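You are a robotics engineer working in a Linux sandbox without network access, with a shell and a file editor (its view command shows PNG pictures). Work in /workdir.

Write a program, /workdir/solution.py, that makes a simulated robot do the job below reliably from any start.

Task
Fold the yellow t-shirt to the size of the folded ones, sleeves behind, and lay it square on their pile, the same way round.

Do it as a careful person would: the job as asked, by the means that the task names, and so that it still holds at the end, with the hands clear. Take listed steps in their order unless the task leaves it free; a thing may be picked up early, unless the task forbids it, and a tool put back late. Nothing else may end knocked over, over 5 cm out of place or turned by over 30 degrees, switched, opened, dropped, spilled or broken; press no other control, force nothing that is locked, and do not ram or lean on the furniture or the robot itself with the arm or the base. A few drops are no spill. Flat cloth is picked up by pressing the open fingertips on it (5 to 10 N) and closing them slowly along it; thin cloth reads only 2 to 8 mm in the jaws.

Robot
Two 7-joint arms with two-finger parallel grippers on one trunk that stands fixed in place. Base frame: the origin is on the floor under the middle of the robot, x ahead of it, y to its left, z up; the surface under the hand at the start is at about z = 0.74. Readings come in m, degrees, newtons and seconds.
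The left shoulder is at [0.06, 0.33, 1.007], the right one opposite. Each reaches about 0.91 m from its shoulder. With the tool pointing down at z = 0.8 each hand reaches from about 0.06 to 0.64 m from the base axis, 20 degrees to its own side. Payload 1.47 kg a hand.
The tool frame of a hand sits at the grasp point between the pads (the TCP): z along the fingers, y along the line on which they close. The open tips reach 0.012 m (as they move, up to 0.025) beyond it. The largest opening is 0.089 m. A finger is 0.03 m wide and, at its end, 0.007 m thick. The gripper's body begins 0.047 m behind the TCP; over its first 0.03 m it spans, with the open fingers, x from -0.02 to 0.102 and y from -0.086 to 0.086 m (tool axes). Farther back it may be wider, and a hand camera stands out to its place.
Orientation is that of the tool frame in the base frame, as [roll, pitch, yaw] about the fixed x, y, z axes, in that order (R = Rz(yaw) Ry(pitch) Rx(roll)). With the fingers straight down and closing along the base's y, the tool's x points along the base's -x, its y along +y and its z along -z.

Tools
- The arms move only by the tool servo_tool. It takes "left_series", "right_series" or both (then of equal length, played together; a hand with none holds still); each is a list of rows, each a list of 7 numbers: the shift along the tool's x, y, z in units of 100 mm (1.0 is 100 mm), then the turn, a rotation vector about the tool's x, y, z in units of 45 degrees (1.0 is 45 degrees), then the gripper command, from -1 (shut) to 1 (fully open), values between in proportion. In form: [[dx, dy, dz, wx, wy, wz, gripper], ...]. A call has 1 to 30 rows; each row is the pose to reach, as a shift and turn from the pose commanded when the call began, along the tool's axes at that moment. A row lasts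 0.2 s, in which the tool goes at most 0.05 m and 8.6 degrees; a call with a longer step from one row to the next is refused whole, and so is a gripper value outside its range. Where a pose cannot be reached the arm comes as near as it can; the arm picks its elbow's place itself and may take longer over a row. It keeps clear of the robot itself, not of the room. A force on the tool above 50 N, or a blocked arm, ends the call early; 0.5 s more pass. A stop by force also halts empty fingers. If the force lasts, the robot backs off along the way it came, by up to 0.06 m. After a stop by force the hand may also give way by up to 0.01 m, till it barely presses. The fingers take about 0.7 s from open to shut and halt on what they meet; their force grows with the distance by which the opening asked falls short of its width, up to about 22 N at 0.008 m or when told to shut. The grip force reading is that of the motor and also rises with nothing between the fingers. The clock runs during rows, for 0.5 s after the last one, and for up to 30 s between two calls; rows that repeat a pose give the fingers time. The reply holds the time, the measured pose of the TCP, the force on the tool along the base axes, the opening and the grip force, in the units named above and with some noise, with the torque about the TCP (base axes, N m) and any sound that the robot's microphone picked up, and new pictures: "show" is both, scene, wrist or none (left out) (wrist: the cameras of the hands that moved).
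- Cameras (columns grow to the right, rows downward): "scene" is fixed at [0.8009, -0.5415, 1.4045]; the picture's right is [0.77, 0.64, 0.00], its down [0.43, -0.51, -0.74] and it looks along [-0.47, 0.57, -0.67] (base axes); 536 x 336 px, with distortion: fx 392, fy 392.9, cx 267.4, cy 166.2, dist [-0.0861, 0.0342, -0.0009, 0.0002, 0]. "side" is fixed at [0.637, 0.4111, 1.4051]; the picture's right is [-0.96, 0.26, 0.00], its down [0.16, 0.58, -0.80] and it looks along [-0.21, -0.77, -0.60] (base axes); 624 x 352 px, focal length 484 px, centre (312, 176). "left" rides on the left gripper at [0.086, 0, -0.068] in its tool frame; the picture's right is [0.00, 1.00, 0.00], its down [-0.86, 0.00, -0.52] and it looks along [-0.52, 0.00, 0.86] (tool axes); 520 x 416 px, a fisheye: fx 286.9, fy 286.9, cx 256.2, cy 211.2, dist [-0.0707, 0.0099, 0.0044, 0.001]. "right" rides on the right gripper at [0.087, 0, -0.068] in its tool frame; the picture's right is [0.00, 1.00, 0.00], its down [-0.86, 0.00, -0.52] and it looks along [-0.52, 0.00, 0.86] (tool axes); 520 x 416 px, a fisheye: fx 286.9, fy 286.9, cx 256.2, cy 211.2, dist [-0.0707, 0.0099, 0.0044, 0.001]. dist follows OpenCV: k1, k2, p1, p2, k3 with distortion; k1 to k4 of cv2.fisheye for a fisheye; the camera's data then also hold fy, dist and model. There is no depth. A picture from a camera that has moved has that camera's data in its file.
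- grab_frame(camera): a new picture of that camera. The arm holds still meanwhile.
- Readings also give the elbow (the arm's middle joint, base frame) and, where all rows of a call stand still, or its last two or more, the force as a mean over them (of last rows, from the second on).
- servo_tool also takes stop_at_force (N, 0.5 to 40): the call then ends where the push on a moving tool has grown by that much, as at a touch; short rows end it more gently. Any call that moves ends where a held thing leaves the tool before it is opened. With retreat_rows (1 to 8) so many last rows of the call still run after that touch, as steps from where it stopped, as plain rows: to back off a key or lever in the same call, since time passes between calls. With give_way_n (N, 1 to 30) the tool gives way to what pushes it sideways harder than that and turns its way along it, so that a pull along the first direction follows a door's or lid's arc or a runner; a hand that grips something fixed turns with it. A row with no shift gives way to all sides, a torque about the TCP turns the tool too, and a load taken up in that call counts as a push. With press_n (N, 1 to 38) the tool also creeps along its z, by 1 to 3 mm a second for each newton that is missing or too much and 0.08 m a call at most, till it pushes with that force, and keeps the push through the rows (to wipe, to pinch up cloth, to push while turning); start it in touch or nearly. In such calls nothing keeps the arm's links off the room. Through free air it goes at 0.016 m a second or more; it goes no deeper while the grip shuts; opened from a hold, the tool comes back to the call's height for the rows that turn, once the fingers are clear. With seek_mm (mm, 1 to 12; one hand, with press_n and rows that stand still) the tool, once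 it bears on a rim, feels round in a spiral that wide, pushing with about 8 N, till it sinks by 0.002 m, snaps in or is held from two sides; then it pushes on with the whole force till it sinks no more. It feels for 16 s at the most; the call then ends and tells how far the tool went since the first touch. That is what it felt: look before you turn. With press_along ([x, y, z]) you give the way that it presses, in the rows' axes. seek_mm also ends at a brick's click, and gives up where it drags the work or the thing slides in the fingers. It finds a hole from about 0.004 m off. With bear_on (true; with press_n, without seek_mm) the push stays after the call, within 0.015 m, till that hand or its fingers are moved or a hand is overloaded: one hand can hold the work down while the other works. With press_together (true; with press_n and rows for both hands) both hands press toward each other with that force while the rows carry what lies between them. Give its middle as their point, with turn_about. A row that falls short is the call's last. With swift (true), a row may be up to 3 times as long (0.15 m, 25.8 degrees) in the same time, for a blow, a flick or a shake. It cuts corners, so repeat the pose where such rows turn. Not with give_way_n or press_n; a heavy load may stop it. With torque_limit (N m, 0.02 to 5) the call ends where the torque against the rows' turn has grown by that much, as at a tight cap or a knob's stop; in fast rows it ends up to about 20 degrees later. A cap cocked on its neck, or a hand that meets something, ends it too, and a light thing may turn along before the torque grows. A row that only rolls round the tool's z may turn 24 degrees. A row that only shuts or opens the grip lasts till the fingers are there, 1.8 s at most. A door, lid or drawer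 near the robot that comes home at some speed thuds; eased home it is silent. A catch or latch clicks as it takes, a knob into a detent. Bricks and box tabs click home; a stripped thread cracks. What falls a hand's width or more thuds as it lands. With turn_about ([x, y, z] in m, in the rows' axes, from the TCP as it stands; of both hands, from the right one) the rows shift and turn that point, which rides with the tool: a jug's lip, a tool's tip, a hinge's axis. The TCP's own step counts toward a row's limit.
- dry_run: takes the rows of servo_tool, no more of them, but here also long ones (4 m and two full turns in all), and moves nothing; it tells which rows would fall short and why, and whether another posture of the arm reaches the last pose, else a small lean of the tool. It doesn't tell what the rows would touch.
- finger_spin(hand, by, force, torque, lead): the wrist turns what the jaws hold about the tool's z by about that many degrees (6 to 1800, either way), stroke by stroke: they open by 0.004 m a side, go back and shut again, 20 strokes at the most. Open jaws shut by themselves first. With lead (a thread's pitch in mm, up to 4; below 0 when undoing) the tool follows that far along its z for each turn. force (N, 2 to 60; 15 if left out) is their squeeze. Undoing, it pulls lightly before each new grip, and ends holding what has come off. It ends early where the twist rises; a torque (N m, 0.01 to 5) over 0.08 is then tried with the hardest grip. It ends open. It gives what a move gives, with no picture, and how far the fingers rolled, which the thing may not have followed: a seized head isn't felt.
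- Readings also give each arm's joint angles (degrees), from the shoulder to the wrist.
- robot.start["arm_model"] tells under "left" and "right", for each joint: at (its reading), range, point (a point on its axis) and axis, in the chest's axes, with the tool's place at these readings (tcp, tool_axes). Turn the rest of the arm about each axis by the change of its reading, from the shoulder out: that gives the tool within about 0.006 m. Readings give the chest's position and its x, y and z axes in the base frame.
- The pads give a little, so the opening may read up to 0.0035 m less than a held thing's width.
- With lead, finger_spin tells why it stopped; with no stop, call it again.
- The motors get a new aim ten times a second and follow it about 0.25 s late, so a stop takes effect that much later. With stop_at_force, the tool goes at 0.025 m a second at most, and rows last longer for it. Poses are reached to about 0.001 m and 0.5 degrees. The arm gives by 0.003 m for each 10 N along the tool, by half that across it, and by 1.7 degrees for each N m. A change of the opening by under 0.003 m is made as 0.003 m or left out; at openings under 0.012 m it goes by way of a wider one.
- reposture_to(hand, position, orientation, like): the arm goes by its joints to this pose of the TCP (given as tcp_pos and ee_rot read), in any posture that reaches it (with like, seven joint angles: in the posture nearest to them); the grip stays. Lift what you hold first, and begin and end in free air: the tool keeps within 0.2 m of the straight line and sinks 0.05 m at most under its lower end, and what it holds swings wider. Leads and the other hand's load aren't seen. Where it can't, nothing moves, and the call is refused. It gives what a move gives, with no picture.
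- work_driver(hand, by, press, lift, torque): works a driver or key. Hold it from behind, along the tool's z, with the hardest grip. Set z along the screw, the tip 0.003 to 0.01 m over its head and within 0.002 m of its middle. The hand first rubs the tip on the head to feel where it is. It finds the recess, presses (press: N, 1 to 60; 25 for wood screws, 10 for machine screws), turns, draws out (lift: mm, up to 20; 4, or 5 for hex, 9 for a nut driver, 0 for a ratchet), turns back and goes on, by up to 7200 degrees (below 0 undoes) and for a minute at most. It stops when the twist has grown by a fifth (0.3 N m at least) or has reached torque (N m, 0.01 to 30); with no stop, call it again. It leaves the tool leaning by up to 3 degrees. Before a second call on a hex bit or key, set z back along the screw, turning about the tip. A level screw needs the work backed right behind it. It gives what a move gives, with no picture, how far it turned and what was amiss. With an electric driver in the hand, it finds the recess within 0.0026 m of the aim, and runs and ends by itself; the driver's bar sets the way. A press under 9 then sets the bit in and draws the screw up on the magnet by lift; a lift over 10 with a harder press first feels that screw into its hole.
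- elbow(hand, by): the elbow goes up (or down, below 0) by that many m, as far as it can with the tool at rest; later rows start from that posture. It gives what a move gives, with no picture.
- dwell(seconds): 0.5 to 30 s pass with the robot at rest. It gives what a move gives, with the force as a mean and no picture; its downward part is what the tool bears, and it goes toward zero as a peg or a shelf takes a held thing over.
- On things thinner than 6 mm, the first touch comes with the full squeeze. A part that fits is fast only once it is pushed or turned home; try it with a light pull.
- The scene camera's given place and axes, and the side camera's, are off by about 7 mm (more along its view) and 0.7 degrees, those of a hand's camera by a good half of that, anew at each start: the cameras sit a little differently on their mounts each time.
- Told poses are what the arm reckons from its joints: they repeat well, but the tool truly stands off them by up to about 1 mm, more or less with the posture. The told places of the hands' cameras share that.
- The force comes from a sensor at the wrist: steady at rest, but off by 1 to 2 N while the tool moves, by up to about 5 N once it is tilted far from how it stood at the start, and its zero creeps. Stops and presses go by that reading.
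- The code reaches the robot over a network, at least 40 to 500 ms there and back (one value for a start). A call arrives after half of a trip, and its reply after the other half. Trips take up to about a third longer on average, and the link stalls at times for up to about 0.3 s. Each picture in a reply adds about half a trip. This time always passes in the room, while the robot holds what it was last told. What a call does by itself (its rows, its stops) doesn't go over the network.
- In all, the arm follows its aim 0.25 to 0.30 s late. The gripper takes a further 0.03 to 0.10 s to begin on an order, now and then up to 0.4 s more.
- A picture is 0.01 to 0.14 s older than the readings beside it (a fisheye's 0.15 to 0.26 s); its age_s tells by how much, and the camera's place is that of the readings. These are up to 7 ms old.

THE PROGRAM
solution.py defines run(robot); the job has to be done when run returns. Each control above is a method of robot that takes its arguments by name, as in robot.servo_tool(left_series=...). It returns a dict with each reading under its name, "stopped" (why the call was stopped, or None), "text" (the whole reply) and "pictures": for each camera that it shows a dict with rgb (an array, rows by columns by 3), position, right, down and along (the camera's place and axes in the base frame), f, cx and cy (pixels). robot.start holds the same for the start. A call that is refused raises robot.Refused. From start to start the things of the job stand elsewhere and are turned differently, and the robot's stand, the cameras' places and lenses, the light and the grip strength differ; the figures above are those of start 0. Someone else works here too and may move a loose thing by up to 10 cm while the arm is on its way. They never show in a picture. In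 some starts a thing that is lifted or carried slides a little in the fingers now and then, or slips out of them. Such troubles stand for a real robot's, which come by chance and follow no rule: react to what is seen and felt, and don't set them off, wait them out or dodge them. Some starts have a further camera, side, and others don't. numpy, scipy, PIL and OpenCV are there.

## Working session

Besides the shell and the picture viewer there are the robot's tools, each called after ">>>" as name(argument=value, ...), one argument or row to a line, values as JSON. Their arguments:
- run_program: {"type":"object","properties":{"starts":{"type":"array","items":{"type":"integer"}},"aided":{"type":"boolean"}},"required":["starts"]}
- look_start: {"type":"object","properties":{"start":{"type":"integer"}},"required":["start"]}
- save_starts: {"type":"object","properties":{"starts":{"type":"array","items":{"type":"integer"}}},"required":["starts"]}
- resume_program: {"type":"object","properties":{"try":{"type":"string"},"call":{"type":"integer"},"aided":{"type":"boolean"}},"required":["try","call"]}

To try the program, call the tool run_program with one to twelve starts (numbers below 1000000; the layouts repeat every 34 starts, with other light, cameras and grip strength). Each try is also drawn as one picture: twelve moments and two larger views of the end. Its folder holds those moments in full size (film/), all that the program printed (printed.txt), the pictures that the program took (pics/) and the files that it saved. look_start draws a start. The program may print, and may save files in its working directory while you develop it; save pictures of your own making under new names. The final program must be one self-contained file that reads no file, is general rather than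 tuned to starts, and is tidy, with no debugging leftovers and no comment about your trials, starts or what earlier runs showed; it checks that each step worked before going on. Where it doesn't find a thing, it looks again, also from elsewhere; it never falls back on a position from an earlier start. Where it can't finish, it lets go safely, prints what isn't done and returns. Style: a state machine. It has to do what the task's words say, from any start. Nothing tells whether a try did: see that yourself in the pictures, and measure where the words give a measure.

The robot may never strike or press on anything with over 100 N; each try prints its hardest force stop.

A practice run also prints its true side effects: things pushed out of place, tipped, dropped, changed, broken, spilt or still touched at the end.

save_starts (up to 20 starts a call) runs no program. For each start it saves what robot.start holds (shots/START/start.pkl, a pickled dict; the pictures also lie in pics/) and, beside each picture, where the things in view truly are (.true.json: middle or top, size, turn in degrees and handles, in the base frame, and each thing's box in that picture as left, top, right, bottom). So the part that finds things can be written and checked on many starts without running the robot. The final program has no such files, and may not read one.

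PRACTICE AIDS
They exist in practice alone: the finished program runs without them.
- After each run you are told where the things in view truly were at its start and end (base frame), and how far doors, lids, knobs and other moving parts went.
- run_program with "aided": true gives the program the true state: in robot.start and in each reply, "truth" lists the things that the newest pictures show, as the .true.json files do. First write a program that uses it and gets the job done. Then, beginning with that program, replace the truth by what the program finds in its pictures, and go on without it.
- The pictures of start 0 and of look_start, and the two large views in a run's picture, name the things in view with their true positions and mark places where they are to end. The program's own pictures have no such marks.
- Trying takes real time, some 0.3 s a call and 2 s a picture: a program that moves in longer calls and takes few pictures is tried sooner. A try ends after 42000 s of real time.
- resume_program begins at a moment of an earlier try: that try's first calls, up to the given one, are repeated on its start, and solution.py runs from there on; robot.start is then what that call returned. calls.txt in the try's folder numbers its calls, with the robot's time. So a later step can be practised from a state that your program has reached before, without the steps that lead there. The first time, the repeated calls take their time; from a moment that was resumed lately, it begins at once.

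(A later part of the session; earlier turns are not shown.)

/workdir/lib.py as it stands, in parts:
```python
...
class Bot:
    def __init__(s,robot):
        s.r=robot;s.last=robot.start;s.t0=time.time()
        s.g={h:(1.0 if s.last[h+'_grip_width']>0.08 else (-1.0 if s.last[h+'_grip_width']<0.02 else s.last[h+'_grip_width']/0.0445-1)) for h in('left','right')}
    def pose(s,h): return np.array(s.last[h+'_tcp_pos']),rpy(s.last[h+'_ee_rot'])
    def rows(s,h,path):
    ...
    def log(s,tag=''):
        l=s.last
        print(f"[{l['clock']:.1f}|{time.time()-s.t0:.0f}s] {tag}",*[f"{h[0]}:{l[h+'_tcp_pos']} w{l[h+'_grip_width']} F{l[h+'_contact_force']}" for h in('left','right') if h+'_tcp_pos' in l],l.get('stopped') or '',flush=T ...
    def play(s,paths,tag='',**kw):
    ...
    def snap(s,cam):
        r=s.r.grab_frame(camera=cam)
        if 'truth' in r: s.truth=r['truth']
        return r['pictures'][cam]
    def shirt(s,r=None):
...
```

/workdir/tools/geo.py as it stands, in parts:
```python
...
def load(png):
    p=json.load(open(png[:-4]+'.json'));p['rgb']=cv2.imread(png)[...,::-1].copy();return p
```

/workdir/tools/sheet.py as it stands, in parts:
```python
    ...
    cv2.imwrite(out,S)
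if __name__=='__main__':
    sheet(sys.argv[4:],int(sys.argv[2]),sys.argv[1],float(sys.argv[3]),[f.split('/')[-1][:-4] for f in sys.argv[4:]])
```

View /workdir/v/a.png

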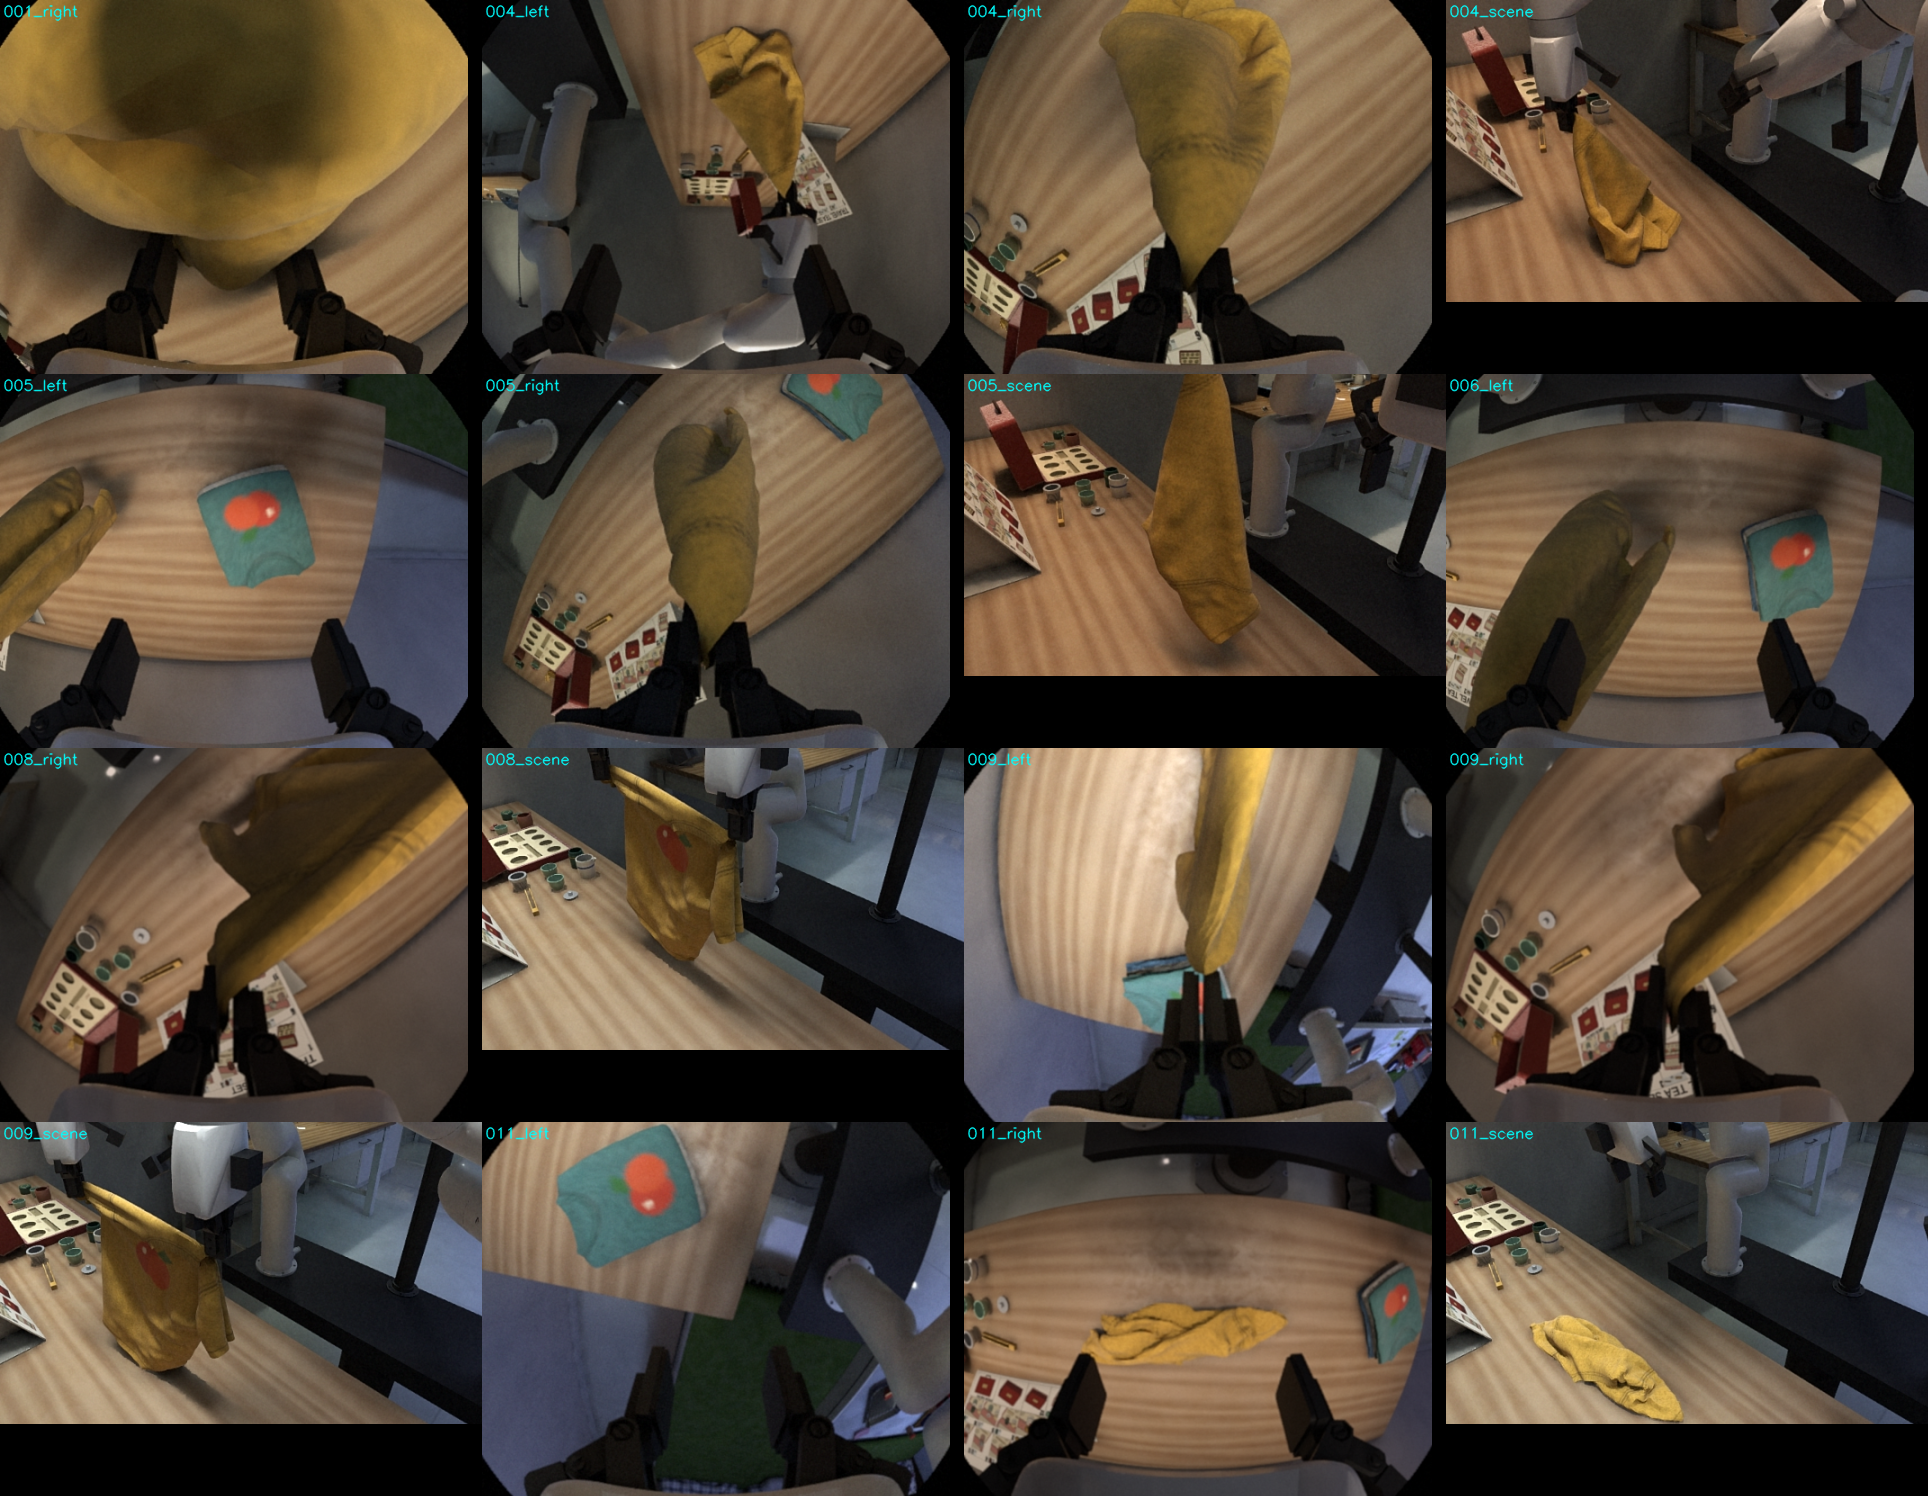

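```bash
cd /workdir
cat > core.py <<'E'
import numpy as np
import cv2
from scipy.spatial.transform import Rotation

HANDS = ("left", "right")
SHOULDER = {"left": np.array([0.06, 0.33, 1.007]), "right": np.array([0.06, -0.33, 1.007])}
WRIST_BACK, WRIST_SIDE, ARM_LENGTH = 0.247, 0.076, 0.649
OPEN = 0.089
DOWN = np.diag([-1.0, 1.0, -1.0])
CAMERA_AT = np.array([0.086, 0.0, -0.068])
CAMERA_TILT = 31.2


def unit(v):
    v = np.asarray(v, float)
    return v / (np.linalg.norm(v) + 1e-12)


def heading(v):
    return float(np.degrees(np.arctan2(v[1], v[0])))


def direction(deg):
    return np.array([np.cos(np.radians(deg)), np.sin(np.radians(deg))])


def normal(v):
    return np.array([-v[1], v[0]])


def wrap(deg):
    return (deg + 180.0) % 360.0 - 180.0


def at(xy, z):
    return np.array([xy[0], xy[1], z], float)


def tip_length(width):
    """How far the fingertips reach beyond the TCP at this opening."""
    return np.sqrt(0.055 ** 2 - (width / 2 - 0.009) ** 2) - 0.030


class Pose:
    """A hand's place, its yaw (the heading of the side without the camera), the lean of
    its fingers from the vertical (a level vector, in degrees) and its opening."""

    def __init__(self, p, yaw, lean=(0.0, 0.0), width=OPEN):
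        self.p, self.yaw = np.array(p, float), float(yaw)
        self.lean, self.width = np.array(lean, float), float(width)

    @property
    def R(self):
        tilt = Rotation.from_rotvec([self.lean[1], -self.lean[0], 0.0], degrees=True)
        return (tilt * Rotation.from_euler("z", self.yaw, degrees=True)).as_matrix() @ DOWN

    def but(self, **changes):
        return Pose(**{"p": self.p, "yaw": self.yaw, "lean": self.lean, "width": self.width, **changes})

    def moved(self, shift):
        return self.but(p=self.p + shift)

    def towards(self, other, f):
        return Pose(self.p + f * (other.p - self.p), self.yaw + f * (other.yaw - self.yaw),
                    self.lean + f * (other.lean - self.lean), other.width)

    @staticmethod
    def read(reply, hand, near_yaw, width):
        R = Rotation.from_euler("xyz", reply[hand + "_ee_rot"], degrees=True).as_matrix()
        lean = unit(R[:2, 2]) * np.degrees(np.arccos(np.clip(-R[2, 2], -1, 1)))
        upright = Pose((0, 0, 0), 0, lean).R @ DOWN
        yaw = heading(-(upright.T @ R)[:2, 0])
        return Pose(reply[hand + "_tcp_pos"], near_yaw + wrap(yaw - near_yaw), lean, width)


def azimuth(hand, p):
    return heading(np.asarray(p)[:2] - SHOULDER[hand][:2])


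def middle_yaw(hand, p):
    """The yaw at which the last joint is in the middle of its range."""
    return azimuth(hand, p) + (180.0 if hand == "left" else -180.0)


def own_yaw(hand, p, yaw):
    middle = middle_yaw(hand, p)
    return middle + wrap(yaw - middle)


def stretch(hand, p, lean):
    """The distance from the shoulder to the wrist."""
    angle = np.radians(np.hypot(*lean))
    axis = at(unit(lean) * np.sin(angle), -np.cos(angle))
    v = p - WRIST_BACK * axis - SHOULDER[hand]
    along = v @ axis
    return float(np.hypot(along, np.linalg.norm(v - along * axis) - WRIST_SIDE))


def lean_to_reach(hand, p, way=None, most=75, spare=0.025):
    """The least lean (along `way`, else away from the shoulder) that brings p into reach."""
    out = direction(azimuth(hand, p))
    way = out if way is None else way * np.sign(way @ out)
    for angle in range(0, most + 1, 3):
        if stretch(hand, p, way * angle) < ARM_LENGTH - spare:
            return way * angle
    return None


def reaching(hand, p, yaw, width):
    lean = lean_to_reach(hand, p)
    return Pose(p, yaw, direction(azimuth(hand, p)) * 75 if lean is None else lean, width)


def camera_pose(hand, eye, yaw, tilt):
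    """The pose that puts the hand's camera at `eye`, looking `tilt` degrees towards `yaw`."""
    pose = Pose(eye, own_yaw(hand, eye, yaw), direction(yaw) * (tilt - CAMERA_TILT))
    return pose.moved(-pose.R @ CAMERA_AT)


class Arms:
    """Moves the hands through poses given in the base frame."""

    def __init__(self, robot):
        self.robot, self.reply = robot, dict(robot.start)
        self.pose = {}
        for hand in HANDS:
            width = self.reply[hand + "_grip_width"]
            width = 0.0 if width < 0.02 else width
            self.pose[hand] = Pose.read(self.reply, hand, 0.0, width)

    def force(self, hand):
        return np.array(self.reply[hand + "_contact_force"])

    def width(self, hand):
        return self.reply[hand + "_grip_width"]

    def rows(self, hand, poses):
        p0, R0 = self.pose[hand].p, self.pose[hand].R
        return [[*map(float, R0.T @ (q.p - p0) * 10),
                 *map(float, Rotation.from_matrix(R0.T @ q.R).as_rotvec(degrees=True) / 45),
                 float(np.clip(2 * q.width / OPEN - 1, -1, 1))] for q in poses]

    def fill(self, ways, step, turn):
        """Cuts the hands' ways, played together, into rows of at most that step and turn."""
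        count = max(len(way) for way in ways.values())
        ways = {h: [self.pose[h]] + way + way[-1:] * (count - len(way)) for h, way in ways.items()}
        steps = np.broadcast_to(step, count)
        paths = {h: [] for h in ways}
        for i in range(count):
            n = 1
            for way in ways.values():
                a, b = way[i], way[i + 1]
                angle = np.hypot(b.yaw - a.yaw, np.linalg.norm(b.lean - a.lean))
                n = max(n, int(np.ceil(max(np.linalg.norm(b.p - a.p) / steps[i], angle / turn))))
            for h, way in ways.items():
                paths[h] += [way[i].towards(way[i + 1], (k + 1) / n) for k in range(n)]
        return paths

    def blocked(self, ways):
        """Why the hands could not follow these ways; None if they can."""
        paths = self.fill(ways, 0.4, 100.0)
        text = self.robot.dry_run(**{h + "_series": self.rows(h, path[:30]) for h, path in paths.items()})["text"]
        return text if "fall short" in text else None

    def move(self, ways, step=0.045, turn=8.0, hold=0, **options):
        """Plays the ways; true if the hands arrived."""
        ways = {h: list(way) if isinstance(way, (list, tuple)) else [way] for h, way in ways.items()}
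        paths = {h: path + path[-1:] * hold for h, path in self.fill(ways, step, turn).items()}
        while True:
            part = {h: path[:self.call_length(paths)] for h, path in paths.items()}
            reply = self.robot.servo_tool(**{h + "_series": self.rows(h, path) for h, path in part.items()}, **options)
            self.reply.update(reply)
            arrived = all([self.note(h, path) for h, path in part.items()]) and not reply["stopped"]
            paths = {h: path[len(part[h]):] for h, path in paths.items()}
            if not arrived or not any(paths.values()):
                return arrived

    def call_length(self, paths):
        """So many rows go into one call: 30 at most, and less than half a turn."""
        for k in range(1, 30):
            if any(k >= len(path) or abs(path[k].yaw - self.pose[h].yaw) > 160 for h, path in paths.items()):
                return k
        return 30

    def note(self, hand, path):
        """Keeps track of the commanded pose; under load it is not the measured one."""
        aim = path[-1]
        here = np.array(self.reply[hand + "_tcp_pos"])
        nearest = min(path[::-1], key=lambda q: np.linalg.norm(q.p - here))
        read = Pose.read(self.reply, hand, nearest.yaw, aim.width)
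        arrived = np.linalg.norm(read.p - aim.p) < 0.012 and abs(read.yaw - aim.yaw) < 6
        pressing = arrived and not self.reply["stopped"] and self.force(hand)[2] > 2.5
        self.pose[hand] = aim if pressing else read
        return arrived

    def picture(self, camera):
        return self.robot.grab_frame(camera=camera)["pictures"][camera]
E
cat > dev.py <<'E'
"development helpers: logging wrapper and truth access"
import time,os,json,numpy as np
class Logged:
    def __init__(s,robot):
        s.r=robot;s.start=robot.start;s.Refused=robot.Refused;s.t0=time.time();s.n=0;s.truth={};s.eat(robot.start)
    def eat(s,r):
        for t in r.get('truth') or []: s.truth[t['name']]=t
    @property
    def shirt(s): return s.truth['yellow t-shirt']
    def __getattr__(s,name):
        def call(**k):
            s.n+=1;r=getattr(s.r,name)(**k);s.eat(r)
            if name=='dry_run':
                if 'every row' not in r['text']: print(f'#{s.n} dry:',r['text'][:330],flush=True)
            elif name=='grab_frame': print(f'#{s.n} pic',k['camera'],flush=True)
            else:
                extra=[l for l in r['text'].split('\n') if not l.startswith(('clock','left_','right_','chest','left joints','right joints','truth'))]
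                f=lambda v,d=3:'('+','.join(f'{x:.{d}f}' for x in v)+')'
                print(f"#{s.n} [{r['clock']:.1f}|{time.time()-s.t0:.0f}]",*[f"{h[0]}{f(r[h+'_tcp_pos'])} w{r[h+'_grip_width']*1000:.1f} F{f(r[h+'_contact_force'],1)}" for h in('left','right') if h+'_series' in k or name!='servo_tool'],*[e[:200] for e in extra],flush=True)
            if r.get('truth') and r.get('pictures'):
                for t in r['truth']:
                    if t['name'].startswith('yellow'):
                        with open('truth.jsonl','a') as o:o.write(json.dumps({'call':s.n,'clock':r.get('clock'),'cams':list(r['pictures']),**t})+'\n')
            return r
        return call
def start_number():
    return int(os.environ.get('MOCK_START') or os.getcwd().split('start')[-1].split('_')[0])
E
cat > tools/mock.py <<'E'
"kinematic mock: checks row limits, reach and wrist range; no cloth"
import sys,os,pickle,json,numpy as np,runpy
sys.path.insert(0,'/workdir')
from scipy.spatial.transform import Rotation as Rot
import core
class Refused(Exception):pass
class Mock:
    Refused=Refused
    def __init__(s,n):
        s.start=pickle.load(open(f'/workdir/shots/{n%34}/start.pkl','rb'));T={}
        for c in s.start['pictures']:
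            for t in json.load(open(f'/workdir/shots/{n%34}/pics/000_{c}.true.json'))['things']:T[t['name']]=t
        s.start['truth']=list(T.values());s.t=0
        s.p={h:np.array(s.start[h+'_tcp_pos']) for h in core.HANDS};s.R={h:Rot.from_euler('xyz',s.start[h+'_ee_rot'],degrees=True).as_matrix() for h in core.HANDS}
        s.w={h:0.0888 for h in core.HANDS};s.yaw={h:0. for h in core.HANDS}
    def rd(s,h,p,R,yaw): return core.Pose.read({h+'_tcp_pos':p,h+'_ee_rot':Rot.from_matrix(R).as_euler('xyz',degrees=True)},h,yaw,0)
    def run(s,k,dry):
        ser={h:k[h+'_series'] for h in core.HANDS if k.get(h+'_series')}
        n=len(next(iter(ser.values())));assert all(len(v)==n for v in ser.values())
        if not 1<=n<=30: raise Refused('rows')
        m=3 if k.get('swift') else 1
        P={h:[(s.p[h],s.R[h])]+[(s.p[h]+s.R[h]@np.array(r[:3])/10,s.R[h]@Rot.from_rotvec(np.array(r[3:6])*45,degrees=True).as_matrix()) for r in v] for h,v in ser.items()}
        for h,v in P.items():
            for a,b in zip(v,v[1:]):
                if not dry and(np.linalg.norm(a[0]-b[0])>0.05*m or np.degrees(Rot.from_matrix(a[1].T@b[1]).magnitude())>8.6*m): raise Refused('step')
        yaw=dict(s.yaw);cur=dict(s.p)
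        for i in range(1,n+1):
            for h in P:
                q=s.rd(h,*P[h][i],yaw[h]);yaw[h]=q.yaw;cur[h]=q.p
                if core.stretch(h,q.p,q.lean)>0.649: return f'{h} hand would fall short: row {i} stretched {q.p}'
                if abs(q.yaw-core.middle_yaw(h,q.p))>215: return f'{h} hand would fall short: row {i} joint 7'
            if not dry:
                for h in P: s.p[h],s.R[h]=P[h][i];s.yaw[h]=yaw[h];s.w[h]=max(0.004,(ser[h][i-1][6]+1)*0.0444)
                s.t+=0.2;s.tick()
                if k.get('stop_at_force') and s.touch(k): return 'stopped: the force on the tool changed'
    def tick(s):pass
    def touch(s,k): return len([h for h in core.HANDS if k.get(h+'_series')])==2 and np.linalg.norm(s.p['left']-s.p['right'])>0.42
    def pic(s,c): return s.start['pictures'][c]
    def force(s,h): return [0,0,float(np.clip((0.741+core.tip_length(s.w[h])-s.p[h][2])*3000,0,60))]
    def reply(s,text='',stopped=None,cams=()):
        r={'text':text,'stopped':stopped,'clock':s.t,'pictures':{c:s.pic(c) for c in cams},'truth':s.truth()}
        for h in core.HANDS: r.update({h+'_tcp_pos':list(s.p[h].round(4)),h+'_ee_rot':list(Rot.from_matrix(s.R[h]).as_euler('xyz',degrees=True).round(1)),h+'_grip_width':s.w[h],h+'_contact_force':s.force(h),h+'_grasp_force':0})
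        return r
    def truth(s): return s.start['truth']
    def dry_run(s,**k): return {'text':s.run(k,True) or 'every row is in reach','stopped':None}
    def servo_tool(s,**k):
        t=s.run(k,False);s.t+=0.7
        return s.reply(t or '',t if t and t.startswith('stopped') else None,[h for h in core.HANDS if k.get(h+'_series')] if k.get('show') in('wrist','both') else [])
    def grab_frame(s,camera): return s.reply(cams=[camera])
    def dwell(s,seconds): s.t+=seconds;return s.reply()
if __name__=='__main__':
    os.makedirs('/tmp/mock',exist_ok=True);os.chdir('/tmp/mock')
    for n in sys.argv[1:]:
        os.environ['MOCK_START']=n;print('=== start',n)
        runpy.run_path('/workdir/solution.py')['run'](Mock(int(n)))
E
cat > exp.py <<'E'
import sys;sys.path.insert(0,'/workdir')
from core import *
from dev import *
import itertools
TABLE=0.74
def grip_pose(h,xy,yaw,w,z=TABLE,depth=0.0,lean=None):
    if lean is None: lean=lean_to_reach(h,at(xy,z+0.1),direction(yaw),42,0.015)
    if lean is None: return None
    q=Pose(at(xy,z-depth),yaw,lean,w)
    return q.moved(-q.R[:,2]*tip_length(w)+[0,0,0.013*np.sin(np.radians(np.hypot(*lean)))])
def pinch(A,spots,w=0.05,mode='pos',z=TABLE,show=None):
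    kw={'show':show} if show else {}
    g={h:grip_pose(h,xy,yaw,w,z,-0.0005) for h,(xy,yaw) in spots.items()}
    if not A.move({h:[q.moved([0,0,0.10])] for h,q in g.items()},0.12,20,swift=True): print('APPROACH FAILED')
    A.move({h:[q.moved([0,0,0.10]),q.moved([0,0,0.012]),q] for h,q in g.items()},[0.045,0.045,0.007],**kw)
    if mode=='press':
        A.move({h:[A.pose[h].but(width=v) for v in (0,)] for h in g},press_n=6)
    else:
        A.move({h:grip_pose(h,xy,yaw,0,z,-0.001,g[h].lean) for h,(xy,yaw) in spots.items()})
def park(h): 
    p=np.array([0.33,0.36 if h=='left' else -0.40,1.12]);return p
def look(A,c,hand='right',dist=0.5):
    o='left' if hand=='right' else 'right'
    eye=at([min(c[0]+0.0,0.62),c[1]],TABLE+dist)
    q=camera_pose(hand,eye,180,12)
    A.move({hand:q,o:Pose(park(o),middle_yaw(o,park(o)))},0.12,20,swift=True)
    return A.picture(hand)
def spread(A,R,spots,end,way,relax=0.01,speed=0.04,mode='pos',travel=0.43,H=0.44):
    "spots: two (xy,inward heading); end: where the held line's middle ends; way: lay direction heading"
    u=direction(way);opts=[]
    for order in (0,1):
        sp=dict(zip(HANDS,spots[::-1] if order else spots))
        n=normal(u);n=n*np.sign(n@(sp['left'][0]-sp['right'][0]))
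        side={'left':n,'right':-n}
        for flips in itertools.product((0,180),repeat=2):
            y0={};y1={};cost=0
            for h,f in zip(HANDS,flips):
                xy,inw=sp[h];y0[h]=own_yaw(h,xy,inw+f);y1[h]=y0[h]+wrap(heading(-side[h])-inw)
                g=grip_pose(h,xy,y0[h],0.05)
                if g is None: cost+=1e3;continue
                L=np.hypot(*g.lean);cost+=L/20
                if L>20 and g.lean@direction(y0[h])>0: cost+=1e3
                for p,y in ((xy,y0[h]),(end+side[h]*0.2,y1[h]),(end-u*travel+side[h]*0.2,y1[h])): cost+=max(0,abs(y-middle_yaw(h,p))-140)/8
            cost+=5*max(0,-n[1])+3*max(0,sp['right'][0][1]-sp['left'][0][1])
            opts.append((cost,sp,side,y0,y1))
    opts.sort(key=lambda o:o[0])
    d0=np.linalg.norm(spots[0][0]-spots[1][0]);top=end-u*travel
    hold=lambda h,c,d,z:reaching(h,at(c+side[h]*d/2,z),y1[h],0)
    for cost,sp,side,y0,y1 in opts[:5]:
        if cost>500: continue
        g={h:grip_pose(h,sp[h][0],y0[h],0.05) for h in HANDS}
        if not A.blocked({h:[g[h].moved([0,0,.1]),g[h],reaching(h,g[h].p+[0,0,.1],y0[h],0),hold(h,top,d0,TABLE+H),hold(h,top,0.45,TABLE+H),hold(h,(top+end)/2,0.45,TABLE+H/2),hold(h,end,0.45,TABLE+0.04)] for h in HANDS}):break
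    else:
        print('NO PLAN');return False
    print('plan',round(cost,1),{h:(sp[h][0].round(3).tolist(),round(y0[h]),round(y1[h])) for h in HANDS})
    pinch(A,{h:(sp[h][0],y0[h]) for h in HANDS},mode=mode)
    d=max(0.2,d0-0.02)
    A.move({h:[reaching(h,A.pose[h].p+[0,0,.1],y0[h],0),hold(h,top,d,TABLE+H)] for h in HANDS})
    A.move({h:A.pose[h].but(p=hold(h,top,0.54,TABLE+H).p,lean=hold(h,top,0.54,TABLE+H).lean) for h in HANDS},0.02,stop_at_force=2.0,show='both')
    d=np.linalg.norm(A.pose['left'].p-A.pose['right'].p);print('taut',round(d,3));d-=relax
    A.move({h:[hold(h,top+(end-u*0.02-top)*f,d,TABLE+H+(0.045-H)*f) for f in (0,0.33,0.66,1)]+[hold(h,end,d,TABLE+0.04)] for h in HANDS},speed,show='scene')
    A.move({h:[A.pose[h].but(width=0.04),A.pose[h].but(width=0.04).moved(at(side[h]*0.02,0.02)),reaching(h,A.pose[h].p+at(side[h]*0.02,0.12),y1[h],0.04)] for h in HANDS})
    return True
E
cat > solution.py <<'E'
import sys;sys.path.insert(0,'/workdir')
from exp import *
#start: (table edge, y centre, pair, way1, way2, relax, speed, mode)
V={1:(.22,-.17,'B',180,180,.01,.04,'pos'),8:(.22,-.21,'B',0,0,.03,.04,'press'),10:(.22,-.15,'N',180,180,.03,.03,'pos'),14:(.22,-.08,'N',0,0,.01,.045,'press'),
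   15:(.22,-.08,'B',180,-90,.03,.04,'pos'),20:(.22,-.14,'N',180,90,.03,.04,'pos'),17:(.22,0.,'B',0,180,.05,.04,'pos'),21:(.22,0.,'N',180,-90,.05,.025,'press'),
   3:(.22,-.08,'B',180,-135,.02,.04,'pos'),22:(.22,-.12,'N',0,-45,.02,.04,'pos'),0:(.37,-.15,'B',0,180,.03,.04,'pos'),24:(.37,-.15,'N',0,0,.03,.04,'pos')}
def run(robot):
    n=start_number();edge,yc,pair,w1,w2,relax,speed,mode=V[n];print(V[n])
    R=Logged(robot);A=Arms(R)
    sh=R.shirt;c=np.array(sh['centre'][:2]);a=heading(np.array(sh['neck'][:2])-c)-85
    def T(q):
        d=np.array(q)-[0.471,-0.211];return c+direction(a)*d[0]+normal(direction(a))*d[1]
    S={'A':(T([0.549,-0.299]),135+a),'B':(T([0.376,-0.168]),-10+a),'N':(T([0.449,-0.101]),-75+a)}
    look(A,c)
    mid=np.array([edge+0.24,yc])
    for k,w in enumerate((w1,w2)):
        if k==0: spots=[S['A'],S[pair]]
        else:
            sh=R.shirt;o=np.array(sh['own_corners'])[:,:2];cc=np.array(sh['centre'][:2]);print(sh)
            spots=[]
            for q in o[2:]:
                inw=unit(np.array(sh['neck'][:2])*0.5+cc*0.5-q);spots.append((q+inw*0.012,heading(inw)))
        if not spread(A,R,spots,mid+direction(w)*0.19,w,relax,speed,mode):break
        look(A,mid);look(A,mid,'left',0.35)
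    print(R.shirt)
E
python3 tools/mock.py 1 | cut -c1-200 | head -40; python3 tools/mock.py 8 10 14 15 20 17 21 3 22 0 24 | grep -E "===|plan|PLAN|short|FAIL|Error" | cut -c1-150
```

```text
=== start 1
(0.22, -0.17, 'B', 180, 180, 0.01, 0.04, 'pos')
#1 [2.3|0] l(0.356,0.292,1.112) w88.8 F(0.0,0.0,0.0) r(0.423,-0.234,1.119) w88.8 F(0.0,0.0,0.0) 
#2 [3.4|0] l(0.330,0.360,1.120) w88.8 F(0.0,0.0,0.0) r(0.412,-0.211,1.147) w88.8 F(0.0,0.0,0.0) 
#3 pic right
plan 0.0 {'left': ([0.376, -0.168], 170, 90), 'right': ([0.549, -0.299], -225, -270)}
#5 [5.1|0] l(0.376,-0.168,0.863) w49.9 F(0.0,0.0,0.0) r(0.549,-0.299,0.863) w49.9 F(0.0,0.0,0.0) 
#6 [6.8|0] l(0.376,-0.168,0.763) w49.9 F(0.0,0.0,1.5) r(0.549,-0.299,0.763) w49.9 F(0.0,0.0,1.6) 
#7 [7.7|0] l(0.376,-0.168,0.765) w4.0 F(0.0,0.0,0.8) r(0.549,-0.299,0.765) w4.0 F(0.0,0.0,0.8) 
#8 [11.4|0] l(0.700,-0.070,1.180) w4.0 F(0.0,0.0,0.0) r(0.700,-0.270,1.180) w4.0 F(0.0,0.0,0.0) 
#9 [13.3|0] l(0.700,0.043,1.180) w4.0 F(0.0,0.0,0.0) r(0.700,-0.383,1.180) w4.0 F(0.0,0.0,0.0) stopped: the force on the tool changed
taut 0.427
#10 [17.4|0] l(0.270,0.038,0.780) w4.0 F(0.0,0.0,0.0) r(0.270,-0.378,0.780) w4.0 F(0.0,0.0,0.0) 
#11 [19.1|0] l(0.270,0.058,0.900) w39.9 F(0.0,0.0,0.0) r(0.270,-0.398,0.900) w39.9 F(0.0,0.0,0.0) 
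#12 [20.8|0] l(0.330,0.360,1.120) w88.8 F(0.0,0.0,0.0) r(0.401,-0.170,1.148) w88.8 F(0.0,0.0,0.0) 
#13 pic right
#14 [22.5|0] l(0.401,-0.170,0.998) w88.8 F(0.0,0.0,0.0) r(0.330,-0.400,1.120) w88.8 F(0.0,0.0,0.0) 
#15 pic left
{'name': 'yellow t-shirt', 'centre': [0.471, -0.211, 0.766], 'corners': [[0.515, -0.105, 0.748], [0.363, -0.165, 0.745], [0.401, -0.283, 0.771], [0.561, -0.311, 0.747]], 'top_z': 0.813, 'own_corners':
plan 0.0 {'left': ([0.45, -0.129], 137, 90), 'right': ([0.526, -0.279], -248, -270)}
#17 [23.8|0] l(0.450,-0.129,0.863) w49.9 F(0.0,0.0,0.0) r(0.525,-0.279,0.863) w49.9 F(0.0,0.0,0.0) 
#18 [25.5|0] l(0.450,-0.129,0.763) w49.9 F(0.0,0.0,1.5) r(0.526,-0.279,0.763) w49.9 F(0.0,0.0,1.7) 
#19 [26.4|0] l(0.450,-0.129,0.765) w4.0 F(0.0,0.0,0.8) r(0.525,-0.279,0.765) w4.0 F(0.0,0.0,0.9) 
#20 [29.7|0] l(0.700,-0.070,1.180) w4.0 F(0.0,0.0,0.0) r(0.700,-0.270,1.180) w4.0 F(0.0,0.0,0.0) 
#21 [31.6|0] l(0.700,0.043,1.180) w4.0 F(0.0,0.0,0.0) r(0.700,-0.383,1.180) w4.0 F(0.0,0.0,0.0) stopped: the force on the tool changed
taut 0.427
#22 [35.7|0] l(0.270,0.038,0.780) w4.0 F(0.0,0.0,0.0) r(0.270,-0.379,0.780) w4.0 F(0.0,0.0,0.0) 
#23 [37.4|0] l(0.270,0.058,0.900) w39.9 F(0.0,0.0,0.0) r(0.270,-0.398,0.900) w39.9 F(0.0,0.0,0.0) 
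#24 [39.1|0] l(0.330,0.360,1.120) w88.8 F(0.0,0.0,0.0) r(0.401,-0.170,1.147) w88.8 F(0.0,0.0,0.0) 
#25 pic right
#26 [40.8|0] l(0.401,-0.170,0.998) w88.8 F(0.0,0.0,0.0) r(0.330,-0.400,1.120) w88.8 F(0.0,0.0,0.0) 
#27 pic left
{'name': 'yellow t-shirt', 'centre': [0.471, -0.211, 0.766], 'corners': [[0.515, -0.105, 0.748], [0.363, -0.165, 0.745], [0.401, -0.283, 0.771], [0.561, -0.311, 0.747]], 'top_z': 0.813, 'own_corners':
=== start 8
plan 0.0 {'left': ([0.373, -0.177], 182, 90), 'right': ([0.57, -0.269], -213, -270)}
plan 0.0 {'left': ([0.437, -0.123], 149, 90), 'right': ([0.543, -0.254], -236, -270)}
=== start 10
plan 0.0 {'left': ([0.485, -0.125], 108, 90), 'right': ([0.596, -0.318], -222, -270)}
plan 0.0 {'left': ([0.487, -0.154], 141, 90), 'right': ([0.571, -0.299], -245, -270)}
=== start 14
plan 0.0 {'left': ([0.449, 0.084], 98, 90), 'right': ([0.525, -0.124], -232, -270)}
plan 0.0 {'left': ([0.446, 0.056], 130, 90), 'right': ([0.505, -0.101], -255, -270)}
=== start 15
plan 0.0 {'left': ([0.398, 0.042], 151, 90), 'right': ([0.519, -0.139], -244, -270)}
plan 0.0 {'left': ([0.481, 0.054], 118, 180), 'right': ([0.503, -0.112], -267, -180)}
=== start 20
plan 0.0 {'left': ([0.502, 0.011], 95, 90), 'right': ([0.565, -0.201], -235, -270)}
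plan 0.0 {'left': ([0.497, -0.017], 127, 180), 'right': ([0.546, -0.178], -259, -180)}
=== start 17
plan 0.0 {'left': ([0.382, 0.115], 172, 90), 'right': ([0.561, -0.009], -223, -270)}
plan 0.0 {'left': ([0.454, 0.156], 140, 90), 'right': ([0.537, 0.01], -246, -270)}
=== start 21
plan 0.0 {'left': ([0.462, 0.219], 292, 270), 'right': ([0.585, 0.034], -218, -270)}
plan 0.0 {'left': ([0.466, 0.191], 144, 180), 'right': ([0.559, 0.052], -241, -180)}
=== start 3
plan 0.0 {'left': ([0.456, -0.061], 182, 90), 'right': ([0.653, -0.151], -213, -270)}
plan 0.0 {'left': ([0.519, -0.007], 150, 135), 'right': ([0.626, -0.136], -236, -225)}
=== start 22
plan 0.0 {'left': ([0.496, 0.035], 125, 90), 'right': ([0.656, -0.118], -205, -270)}
plan 0.5 {'left': ([0.627, -0.107], 131, 225), 'right': ([0.506, 0.009], -204, -135)}
=== start 0
plan 0.0 {'left': ([0.536, -0.141], 176, 90), 'right': ([0.722, -0.253], -219, -270)}
plan 0.0 {'left': ([0.606, -0.095], 143, 90), 'right': ([0.697, -0.235], -242, -270)}
=== start 24
plan 0.0 {'left': ([0.585, -0.061], 121, 90), 'right': ([0.736, -0.224], -209, -270)}
plan 0.0 {'left': ([0.594, -0.088], 153, 90), 'right': ([0.709, -0.212], -232, -270)}
```

```bash
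cd /workdir; sed -i "s/15:(.22,-.08/15:(.22,-.03/" solution.py
```

```text
(no output)
```

>>> run_program(
  starts=[1,8,10,14,15,20,17,21,3,22,0,24],
  aided=true,
)

```text
start 1: the program ran to its end; ended at 58 s after 27 calls; force stops 0; side effects: none; picture: runs/005_start1/film.png
truly, at the start (base frame, m): yellow t-shirt middle [0.471, -0.211, 0.766], its own corners (two of the hem, then the upper outer ends) [[0.488, -0.219, 0.741], [0.459, -0.159, 0.741], [0.441, -0.121, 0.745], [0.53, -0.29, 0.741]], the middle of its top edge [0.481, -0.096, 0.741], 24% lying open; folded teal t-shirt middle [0.505, 0.253, 0.792], turned -72.0 degrees; folded cream t-shirt middle [0.504, 0.252, 0.771], turned -71.0 degrees; folded blue t-shirt middle [0.512, 0.251, 0.75], turned -73.0 degrees; caddy stopper middle [0.43, -0.66, 0.75], turned -90.0 degrees
truly, at the end (base frame, m): yellow t-shirt middle [0.348, -0.217, 0.746], its own corners (two of the hem, then the upper outer ends) [[0.53, -0.37, 0.75], [0.548, -0.084, 0.742], [0.266, 0.032, 0.756], [0.278, -0.405, 0.757]], the middle of its top edge [0.344, -0.207, 0.746], 68% lying open
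topped in row 6 (left hand): the force on the tool changed by as much as was asked; the commanded pose now lies on the row's line, as far along as the tool got
taut 0.401
#10 [24.4|602] l(0.270,0.023,0.780) w4.8 F(0.4,-1.5,0.6) r(0.269,-0.369,0.780) w4.4 F(0.1,1.6,-0.1)
#11 [27.7|660] l(0.270,0.042,0.900) w39.7 F(0.1,0.1,-0.1) r(0.270,-0.390,0.900) w39.7 F(-0.2,0.0,0.0)
#12 [29.4|664] l(0.331,0.359,1.120) w88.4 F(-0.2,-0.1,-0.4) r(0.403,-0.170,1.148) w88.8 F(0.1,-1.4,0.1)
#13 pic right
#14 [32.3|672] l(0.401,-0.169,0.996) w88.4 F(-0.2,-0.2,-0.6) r(0.329,-0.400,1.118) w88.8 F(-0.1,-0.1,0.1)
#15 pic left
{'name': 'yellow t-shirt', 'centre': [0.365, -0.171, 0.747], 'corners': [[0.593, -0.066, 0.744], [0.24, 0.019, 0.742], [0.255, -0.378, 0.75], [0.527, -0.285, 0.747]], 'top_z': 0.781, 'own_corners': [[0.386, -0.097, 0.742], [0.327, 0.049, 0.743], [0.593, -0.076, 0.746], [0.272, -0.351, 0.747]], 'lies_open': 0.66, 'neck': [0.474, -0.306, 0.746]}
plan 0.0 {'left': ([0.584, -0.084], 43, 90), 'right': ([0.282, -0.344], -323, -270)}
#17 [34.8|680] l(0.584,-0.086,0.865) w49.6 F(0.1,0.2,0.0) r(0.281,-0.344,0.863) w50.0 F(-0.1,-0.4,-0.1)
#18 [36.6|701] l(0.586,-0.083,0.766) w49.6 F(0.2,0.1,4.8) r(0.282,-0.342,0.765) w50.4 F(-1.3,0.0,6.4)
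#19 [38.4|757] l(0.586,-0.083,0.768) w3.6 F(0.0,0.5,4.4) r(0.283,-0.343,0.767) w4.8 F(-1.4,1.1,9.6)
#20 [42.3|887] l(0.700,0.021,1.180) w3.6 F(0.3,-0.2,-1.1) r(0.700,-0.357,1.179) w4.8 F(0.2,-1.7,-1.1)
#21 [44.7|972] l(0.699,0.052,1.180) w3.6 F(0.1,-1.4,-0.6) r(0.700,-0.389,1.181) w4.8 F(0.2,-0.1,-0.4) stopped in row 3 (left hand): the force on the tool changed by as much as was asked; the commanded pose now lies on the row's line, as far along as the tool got
taut 0.442
#22 [49.9|1133] l(0.270,0.046,0.780) w3.6 F(0.5,-1.0,0.1) r(0.271,-0.387,0.779) w4.8 F(0.2,0.8,0.3)
#23 [52.2|1184] l(0.270,0.067,0.900) w39.7 F(0.4,0.1,0.0) r(0.271,-0.407,0.899) w39.9 F(0.0,-0.3,0.4)
#24 [54.7|1190] l(0.332,0.358,1.121) w88.8 F(0.1,0.1,0.0) r(0.402,-0.172,1.147) w88.8 F(0.2,-1.7,0.0)
#25 pic right
#26 [57.7|1199] l(0.401,-0.169,0.998) w88.8 F(-0.1,-0.2,-0.6) r(0.330,-0.398,1.120) w88.8 F(0.1,-0.3,0.2)
#27 pic left
{'name': 'yellow t-shirt', 'centre': [0.348, -0.217, 0.746], 'corners': [[0.552, -0.077, 0.748], [0.262, 0.04, 0.751], [0.257, -0.427, 0.754], [0.53, -0.37, 0.75]], 'top_z': 0.78, 'own_corners': [[0.53, -0.37, 0.75], [0.548, -0.084, 0.742], [0.266, 0.032, 0.756], [0.278, -0.405, 0.757]], 'lies_open': 0.68, 'neck': [0.344, -0.207, 0.746]}

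start 8: the program ran to its end; ended at 5 s after 7 calls; force stops 0; side effects: none; picture: runs/005_start8/film.png
truly, at the start (base frame, m): yellow t-shirt middle [0.475, -0.199, 0.766], its own corners (two of the hem, then the upper outer ends) [[0.494, -0.204, 0.741], [0.453, -0.151, 0.741], [0.427, -0.117, 0.745], [0.55, -0.264, 0.741]], the middle of its top edge [0.461, -0.085, 0.741], 24% lying open; folded teal t-shirt middle [0.485, 0.18, 0.792], turned -106.0 degrees; caddy stopper middle [0.43, -0.71, 0.75], turned -90.0 degrees; folded cream t-shirt middle [0.483, 0.176, 0.771], turned -105.0 degrees; folded blue t-shirt middle [0.487, 0.171, 0.75], turned -108.0 degrees; bamboo tongs middle [0.53, -0.76, 0.748], turned -102.0 degrees; small tea cup middle [0.435, -0.79, 0.758], turned -90.0 degrees; porcelain jug middle [0.326, -0.787, 0.774], turned -130.0 degrees; leaflet middle [0.739, -0.715, 0.873], turned -90.0 degrees
truly, at the end (base frame, m): yellow t-shirt middle [0.475, -0.199, 0.766], its own corners (two of the hem, then the upper outer ends) [[0.494, -0.204, 0.741], [0.453, -0.151, 0.741], [0.427, -0.117, 0.745], [0.55, -0.264, 0.741]], the middle of its top edge [0.461, -0.085, 0.741], 24% lying open; folded teal t-shirt middle [0.485, 0.18, 0.792], turned -106.0 degrees; folded cream t-shirt middle [0.483, 0.176, 0.771], turned -105.0 degrees; folded blue t-shirt middle [0.487, 0.171, 0.75], turned -108.0 degrees
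(0.22, -0.21, 'B', 0, 0, 0.03, 0.04, 'press')
#1 [2.2|5] l(0.396,0.182,1.099) w88.8 F(-0.2,-0.4,-0.1) r(0.426,-0.362,1.056) w88.8 F(0.9,-0.1,-0.2) right hand out of reach, approached as far as the arm can: row 5 (row 5: the arm would meet the robot's body; short by 0.031 m and 18.0 degrees)
#2 pic right
#3 dry: left hand would fall short: row 2, 3, 4, 5, 6 (row 2: the arm would meet the other arm; short by 0.206 m and 42.0 degrees; another posture of the arm reaches the last pose)
right hand would fall short: row 1, 2, 3, 4, 5, 6 (row 1: joint 7 at its end (1 is at the shoulder); short by 0.129 m and 71.0 degrees; another posture of th
#4 dry: left hand would fall short: row 2 (row 2: the arm would meet the other arm; short by 0.206 m and 43.0 degrees; another posture of the arm reaches the last pose)
right hand would fall short: row 1, 2, 3, 4, 5, 8, 9 (row 1: the arm would meet the robot's body; short by 0.129 m and 20.0 degrees; another posture of the arm reaches t
#5 dry: left hand would fall short: row 2, 3, 4, 5, 6, 9 (row 2: the arm would meet the other arm; short by 0.137 m and 15.0 degrees; no clear posture reaches the last pose from here)
right hand would fall short: row 1, 2, 3, 4, 5, 6 (row 1: the arm would meet the robot's body; short by 0.137 m and 54.0 degrees; another posture of the a
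#6 dry: left hand would fall short: row 2, 5, 6, 9 (row 2: the arm would meet the other arm; short by 0.011 m and 1.0 degrees; no clear posture reaches the last pose from here)
right hand would fall short: row 3, 5, 6, 7, 8, 9 (row 3: the arm would meet the robot's body; short by 0.006 m and 0.0 degrees; another posture of the arm reach
#7 dry: left hand would fall short: row 1, 2, 3, 4, 5, 6 (row 1: the arm would meet the other arm; short by 0.012 m and 3.0 degrees; another posture of the arm reaches the last pose)
right hand would fall short: row 1, 2, 3, 4, 5, 6 (row 1: joint 7 at its end (1 is at the shoulder); short by 0.129 m and 71.0 degrees; another posture of 
NO PLAN
{'name': 'yellow t-shirt', 'centre': [0.475, -0.199, 0.766], 'corners': [[0.496, -0.086, 0.748], [0.36, -0.177, 0.745], [0.422, -0.285, 0.771], [0.584, -0.278, 0.747]], 'top_z': 0.813, 'own_corners': [[0.494, -0.204, 0.741], [0.453, -0.151, 0.741], [0.427, -0.117, 0.745], [0.55, -0.264, 0.741]], 'lies_open': 0.24, 'neck': [0.461, -0.085, 0.741]}

start 10: the program ran to its end; ended at 61 s after 27 calls; force stops 0; side effects: none; picture: runs/005_start10/film.png
truly, at the start (base frame, m): yellow t-shirt middle [0.513, -0.234, 0.766], its own corners (two of the hem, then the upper outer ends) [[0.53, -0.242, 0.741], [0.498, -0.183, 0.741], [0.478, -0.146, 0.745], [0.576, -0.31, 0.741]], the middle of its top edge [0.517, -0.119, 0.741], 24% lying open; folded teal t-shirt middle [0.502, 0.267, 0.792], turned -59.0 degrees; folded cream t-shirt middle [0.5, 0.262, 0.771], turned -58.0 degrees; folded blue t-shirt middle [0.509, 0.26, 0.75], turned -61.0 degrees
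truly, at the end (base frame, m): yellow t-shirt middle [0.331, -0.149, 0.746], its own corners (two of the hem, then the upper outer ends) [[0.498, -0.298, 0.75], [0.493, 0.013, 0.743], [0.244, 0.026, 0.725], [0.256, -0.298, 0.677]], the middle of its top edge [0.25, -0.139, 0.734], 55% lying open
 in row 3 (left hand): the force on the tool changed by as much as was asked; the commanded pose now lies on the row's line, as far along as the tool got
taut 0.285
#10 [24.4|667] l(0.271,-0.021,0.780) w4.5 F(0.4,-0.3,0.4) r(0.270,-0.279,0.781) w3.9 F(0.1,-0.1,0.1)
#11 [27.0|745] l(0.270,-0.001,0.900) w40.5 F(0.0,0.1,-0.5) r(0.269,-0.299,0.900) w39.9 F(-0.1,-0.2,-0.2)
#12 [29.2|760] l(0.329,0.360,1.119) w88.8 F(-0.5,-0.4,0.0) r(0.402,-0.149,1.147) w88.8 F(0.1,-0.3,0.2)
#13 pic right
#14 [31.7|769] l(0.401,-0.150,0.996) w88.8 F(-0.4,0.3,1.0) r(0.330,-0.401,1.120) w88.8 F(0.2,-0.1,-0.2)
#15 pic left
{'name': 'yellow t-shirt', 'centre': [0.353, -0.116, 0.746], 'corners': [[0.248, 0.002, 0.746], [0.247, -0.285, 0.73], [0.528, -0.295, 0.749], [0.576, -0.026, 0.758]], 'top_z': 0.774, 'own_corners': [[0.525, -0.287, 0.742], [0.556, -0.046, 0.746], [0.354, 0.028, 0.754], [0.274, -0.262, 0.754]], 'lies_open': 0.62, 'neck': [0.281, -0.033, 0.758]}
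plan 0.0 {'left': ([0.35, 0.017], 70, 90), 'right': ([0.277, -0.25], -283, -270)}
#17 [34.7|778] l(0.352,0.017,0.862) w49.5 F(0.3,-0.2,0.1) r(0.276,-0.251,0.863) w50.1 F(0.0,0.1,0.3)
#18 [36.6|804] l(0.350,0.016,0.767) w50.7 F(-1.3,1.4,11.0) r(0.278,-0.249,0.764) w50.1 F(-0.3,-0.6,4.5)
#19 [38.5|882] l(0.350,0.016,0.769) w6.9 F(-1.4,1.1,11.4) r(0.274,-0.249,0.768) w7.2 F(-10.2,0.4,15.7)
#20 [42.4|1071] l(0.700,-0.022,1.179) w6.0 F(-0.5,1.9,0.8) r(0.699,-0.278,1.181) w6.3 F(0.0,0.3,0.2)
#21 [45.6|1202] l(0.699,0.027,1.181) w6.0 F(-0.2,0.6,0.6) r(0.699,-0.328,1.181) w6.3 F(0.5,1.6,-0.1) stopped in row 4 (right hand): the force on the tool changed by as much as was asked; the commanded pose now lies on the row's line, as far along as the tool got
taut 0.355
#22 [51.9|1377] l(0.270,0.011,0.780) w4.8 F(0.6,-0.2,0.7) r(0.270,-0.315,0.780) w6.3 F(0.1,0.4,0.7)
#23 [54.5|1419] l(0.270,0.031,0.901) w39.6 F(-0.8,-0.3,-0.3) r(0.270,-0.335,0.900) w40.5 F(0.1,-0.1,0.2)
#24 [57.1|1440] l(0.330,0.360,1.121) w88.8 F(-0.1,0.1,-0.1) r(0.402,-0.151,1.147) w88.8 F(0.0,0.0,-0.1)
#25 pic right
#26 [60.4|1447] l(0.405,-0.149,0.996) w88.8 F(-0.4,0.8,0.5) r(0.331,-0.398,1.119) w88.8 F(-0.1,-0.1,0.1)
#27 pic left
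{'name': 'yellow t-shirt', 'centre': [0.331, -0.149, 0.746], 'corners': [[0.493, 0.013, 0.743], [0.238, 0.037, 0.734], [0.243, -0.33, 0.697], [0.498, -0.298, 0.75]], 'top_z': 0.776, 'own_corners': [[0.498, -0.298, 0.75], [0.493, 0.013, 0.743], [0.244, 0.026, 0.725], [0.256, -0.298, 0.677]], 'lies_open': 0.55, 'neck': [0.25, -0.139, 0.734]}

start 14: the program ran to its end; ended at 66 s after 27 calls; force stops 0; side effects: none; picture: runs/005_start14/film.png
truly, at the start (base frame, m): yellow t-shirt middle [0.458, -0.028, 0.766], its own corners (two of the hem, then the upper outer ends) [[0.474, -0.038, 0.741], [0.452, 0.025, 0.741], [0.438, 0.065, 0.745], [0.508, -0.113, 0.741]], the middle of its top edge [0.481, 0.084, 0.741], 24% lying open; folded teal t-shirt middle [0.405, 0.321, 0.792], turned -96.0 degrees; folded cream t-shirt middle [0.404, 0.317, 0.771], turned -95.0 degrees; folded blue t-shirt middle [0.409, 0.309, 0.75], turned -98.0 degrees; caddy stopper middle [0.43, -0.56, 0.75], turned -90.0 degrees; bamboo tongs middle [0.53, -0.61, 0.748], turned -102.0 degrees; leaflet middle [0.739, -0.565, 0.873], turned -90.0 degrees; small tea cup middle [0.435, -0.64, 0.758], turned -90.0 degrees
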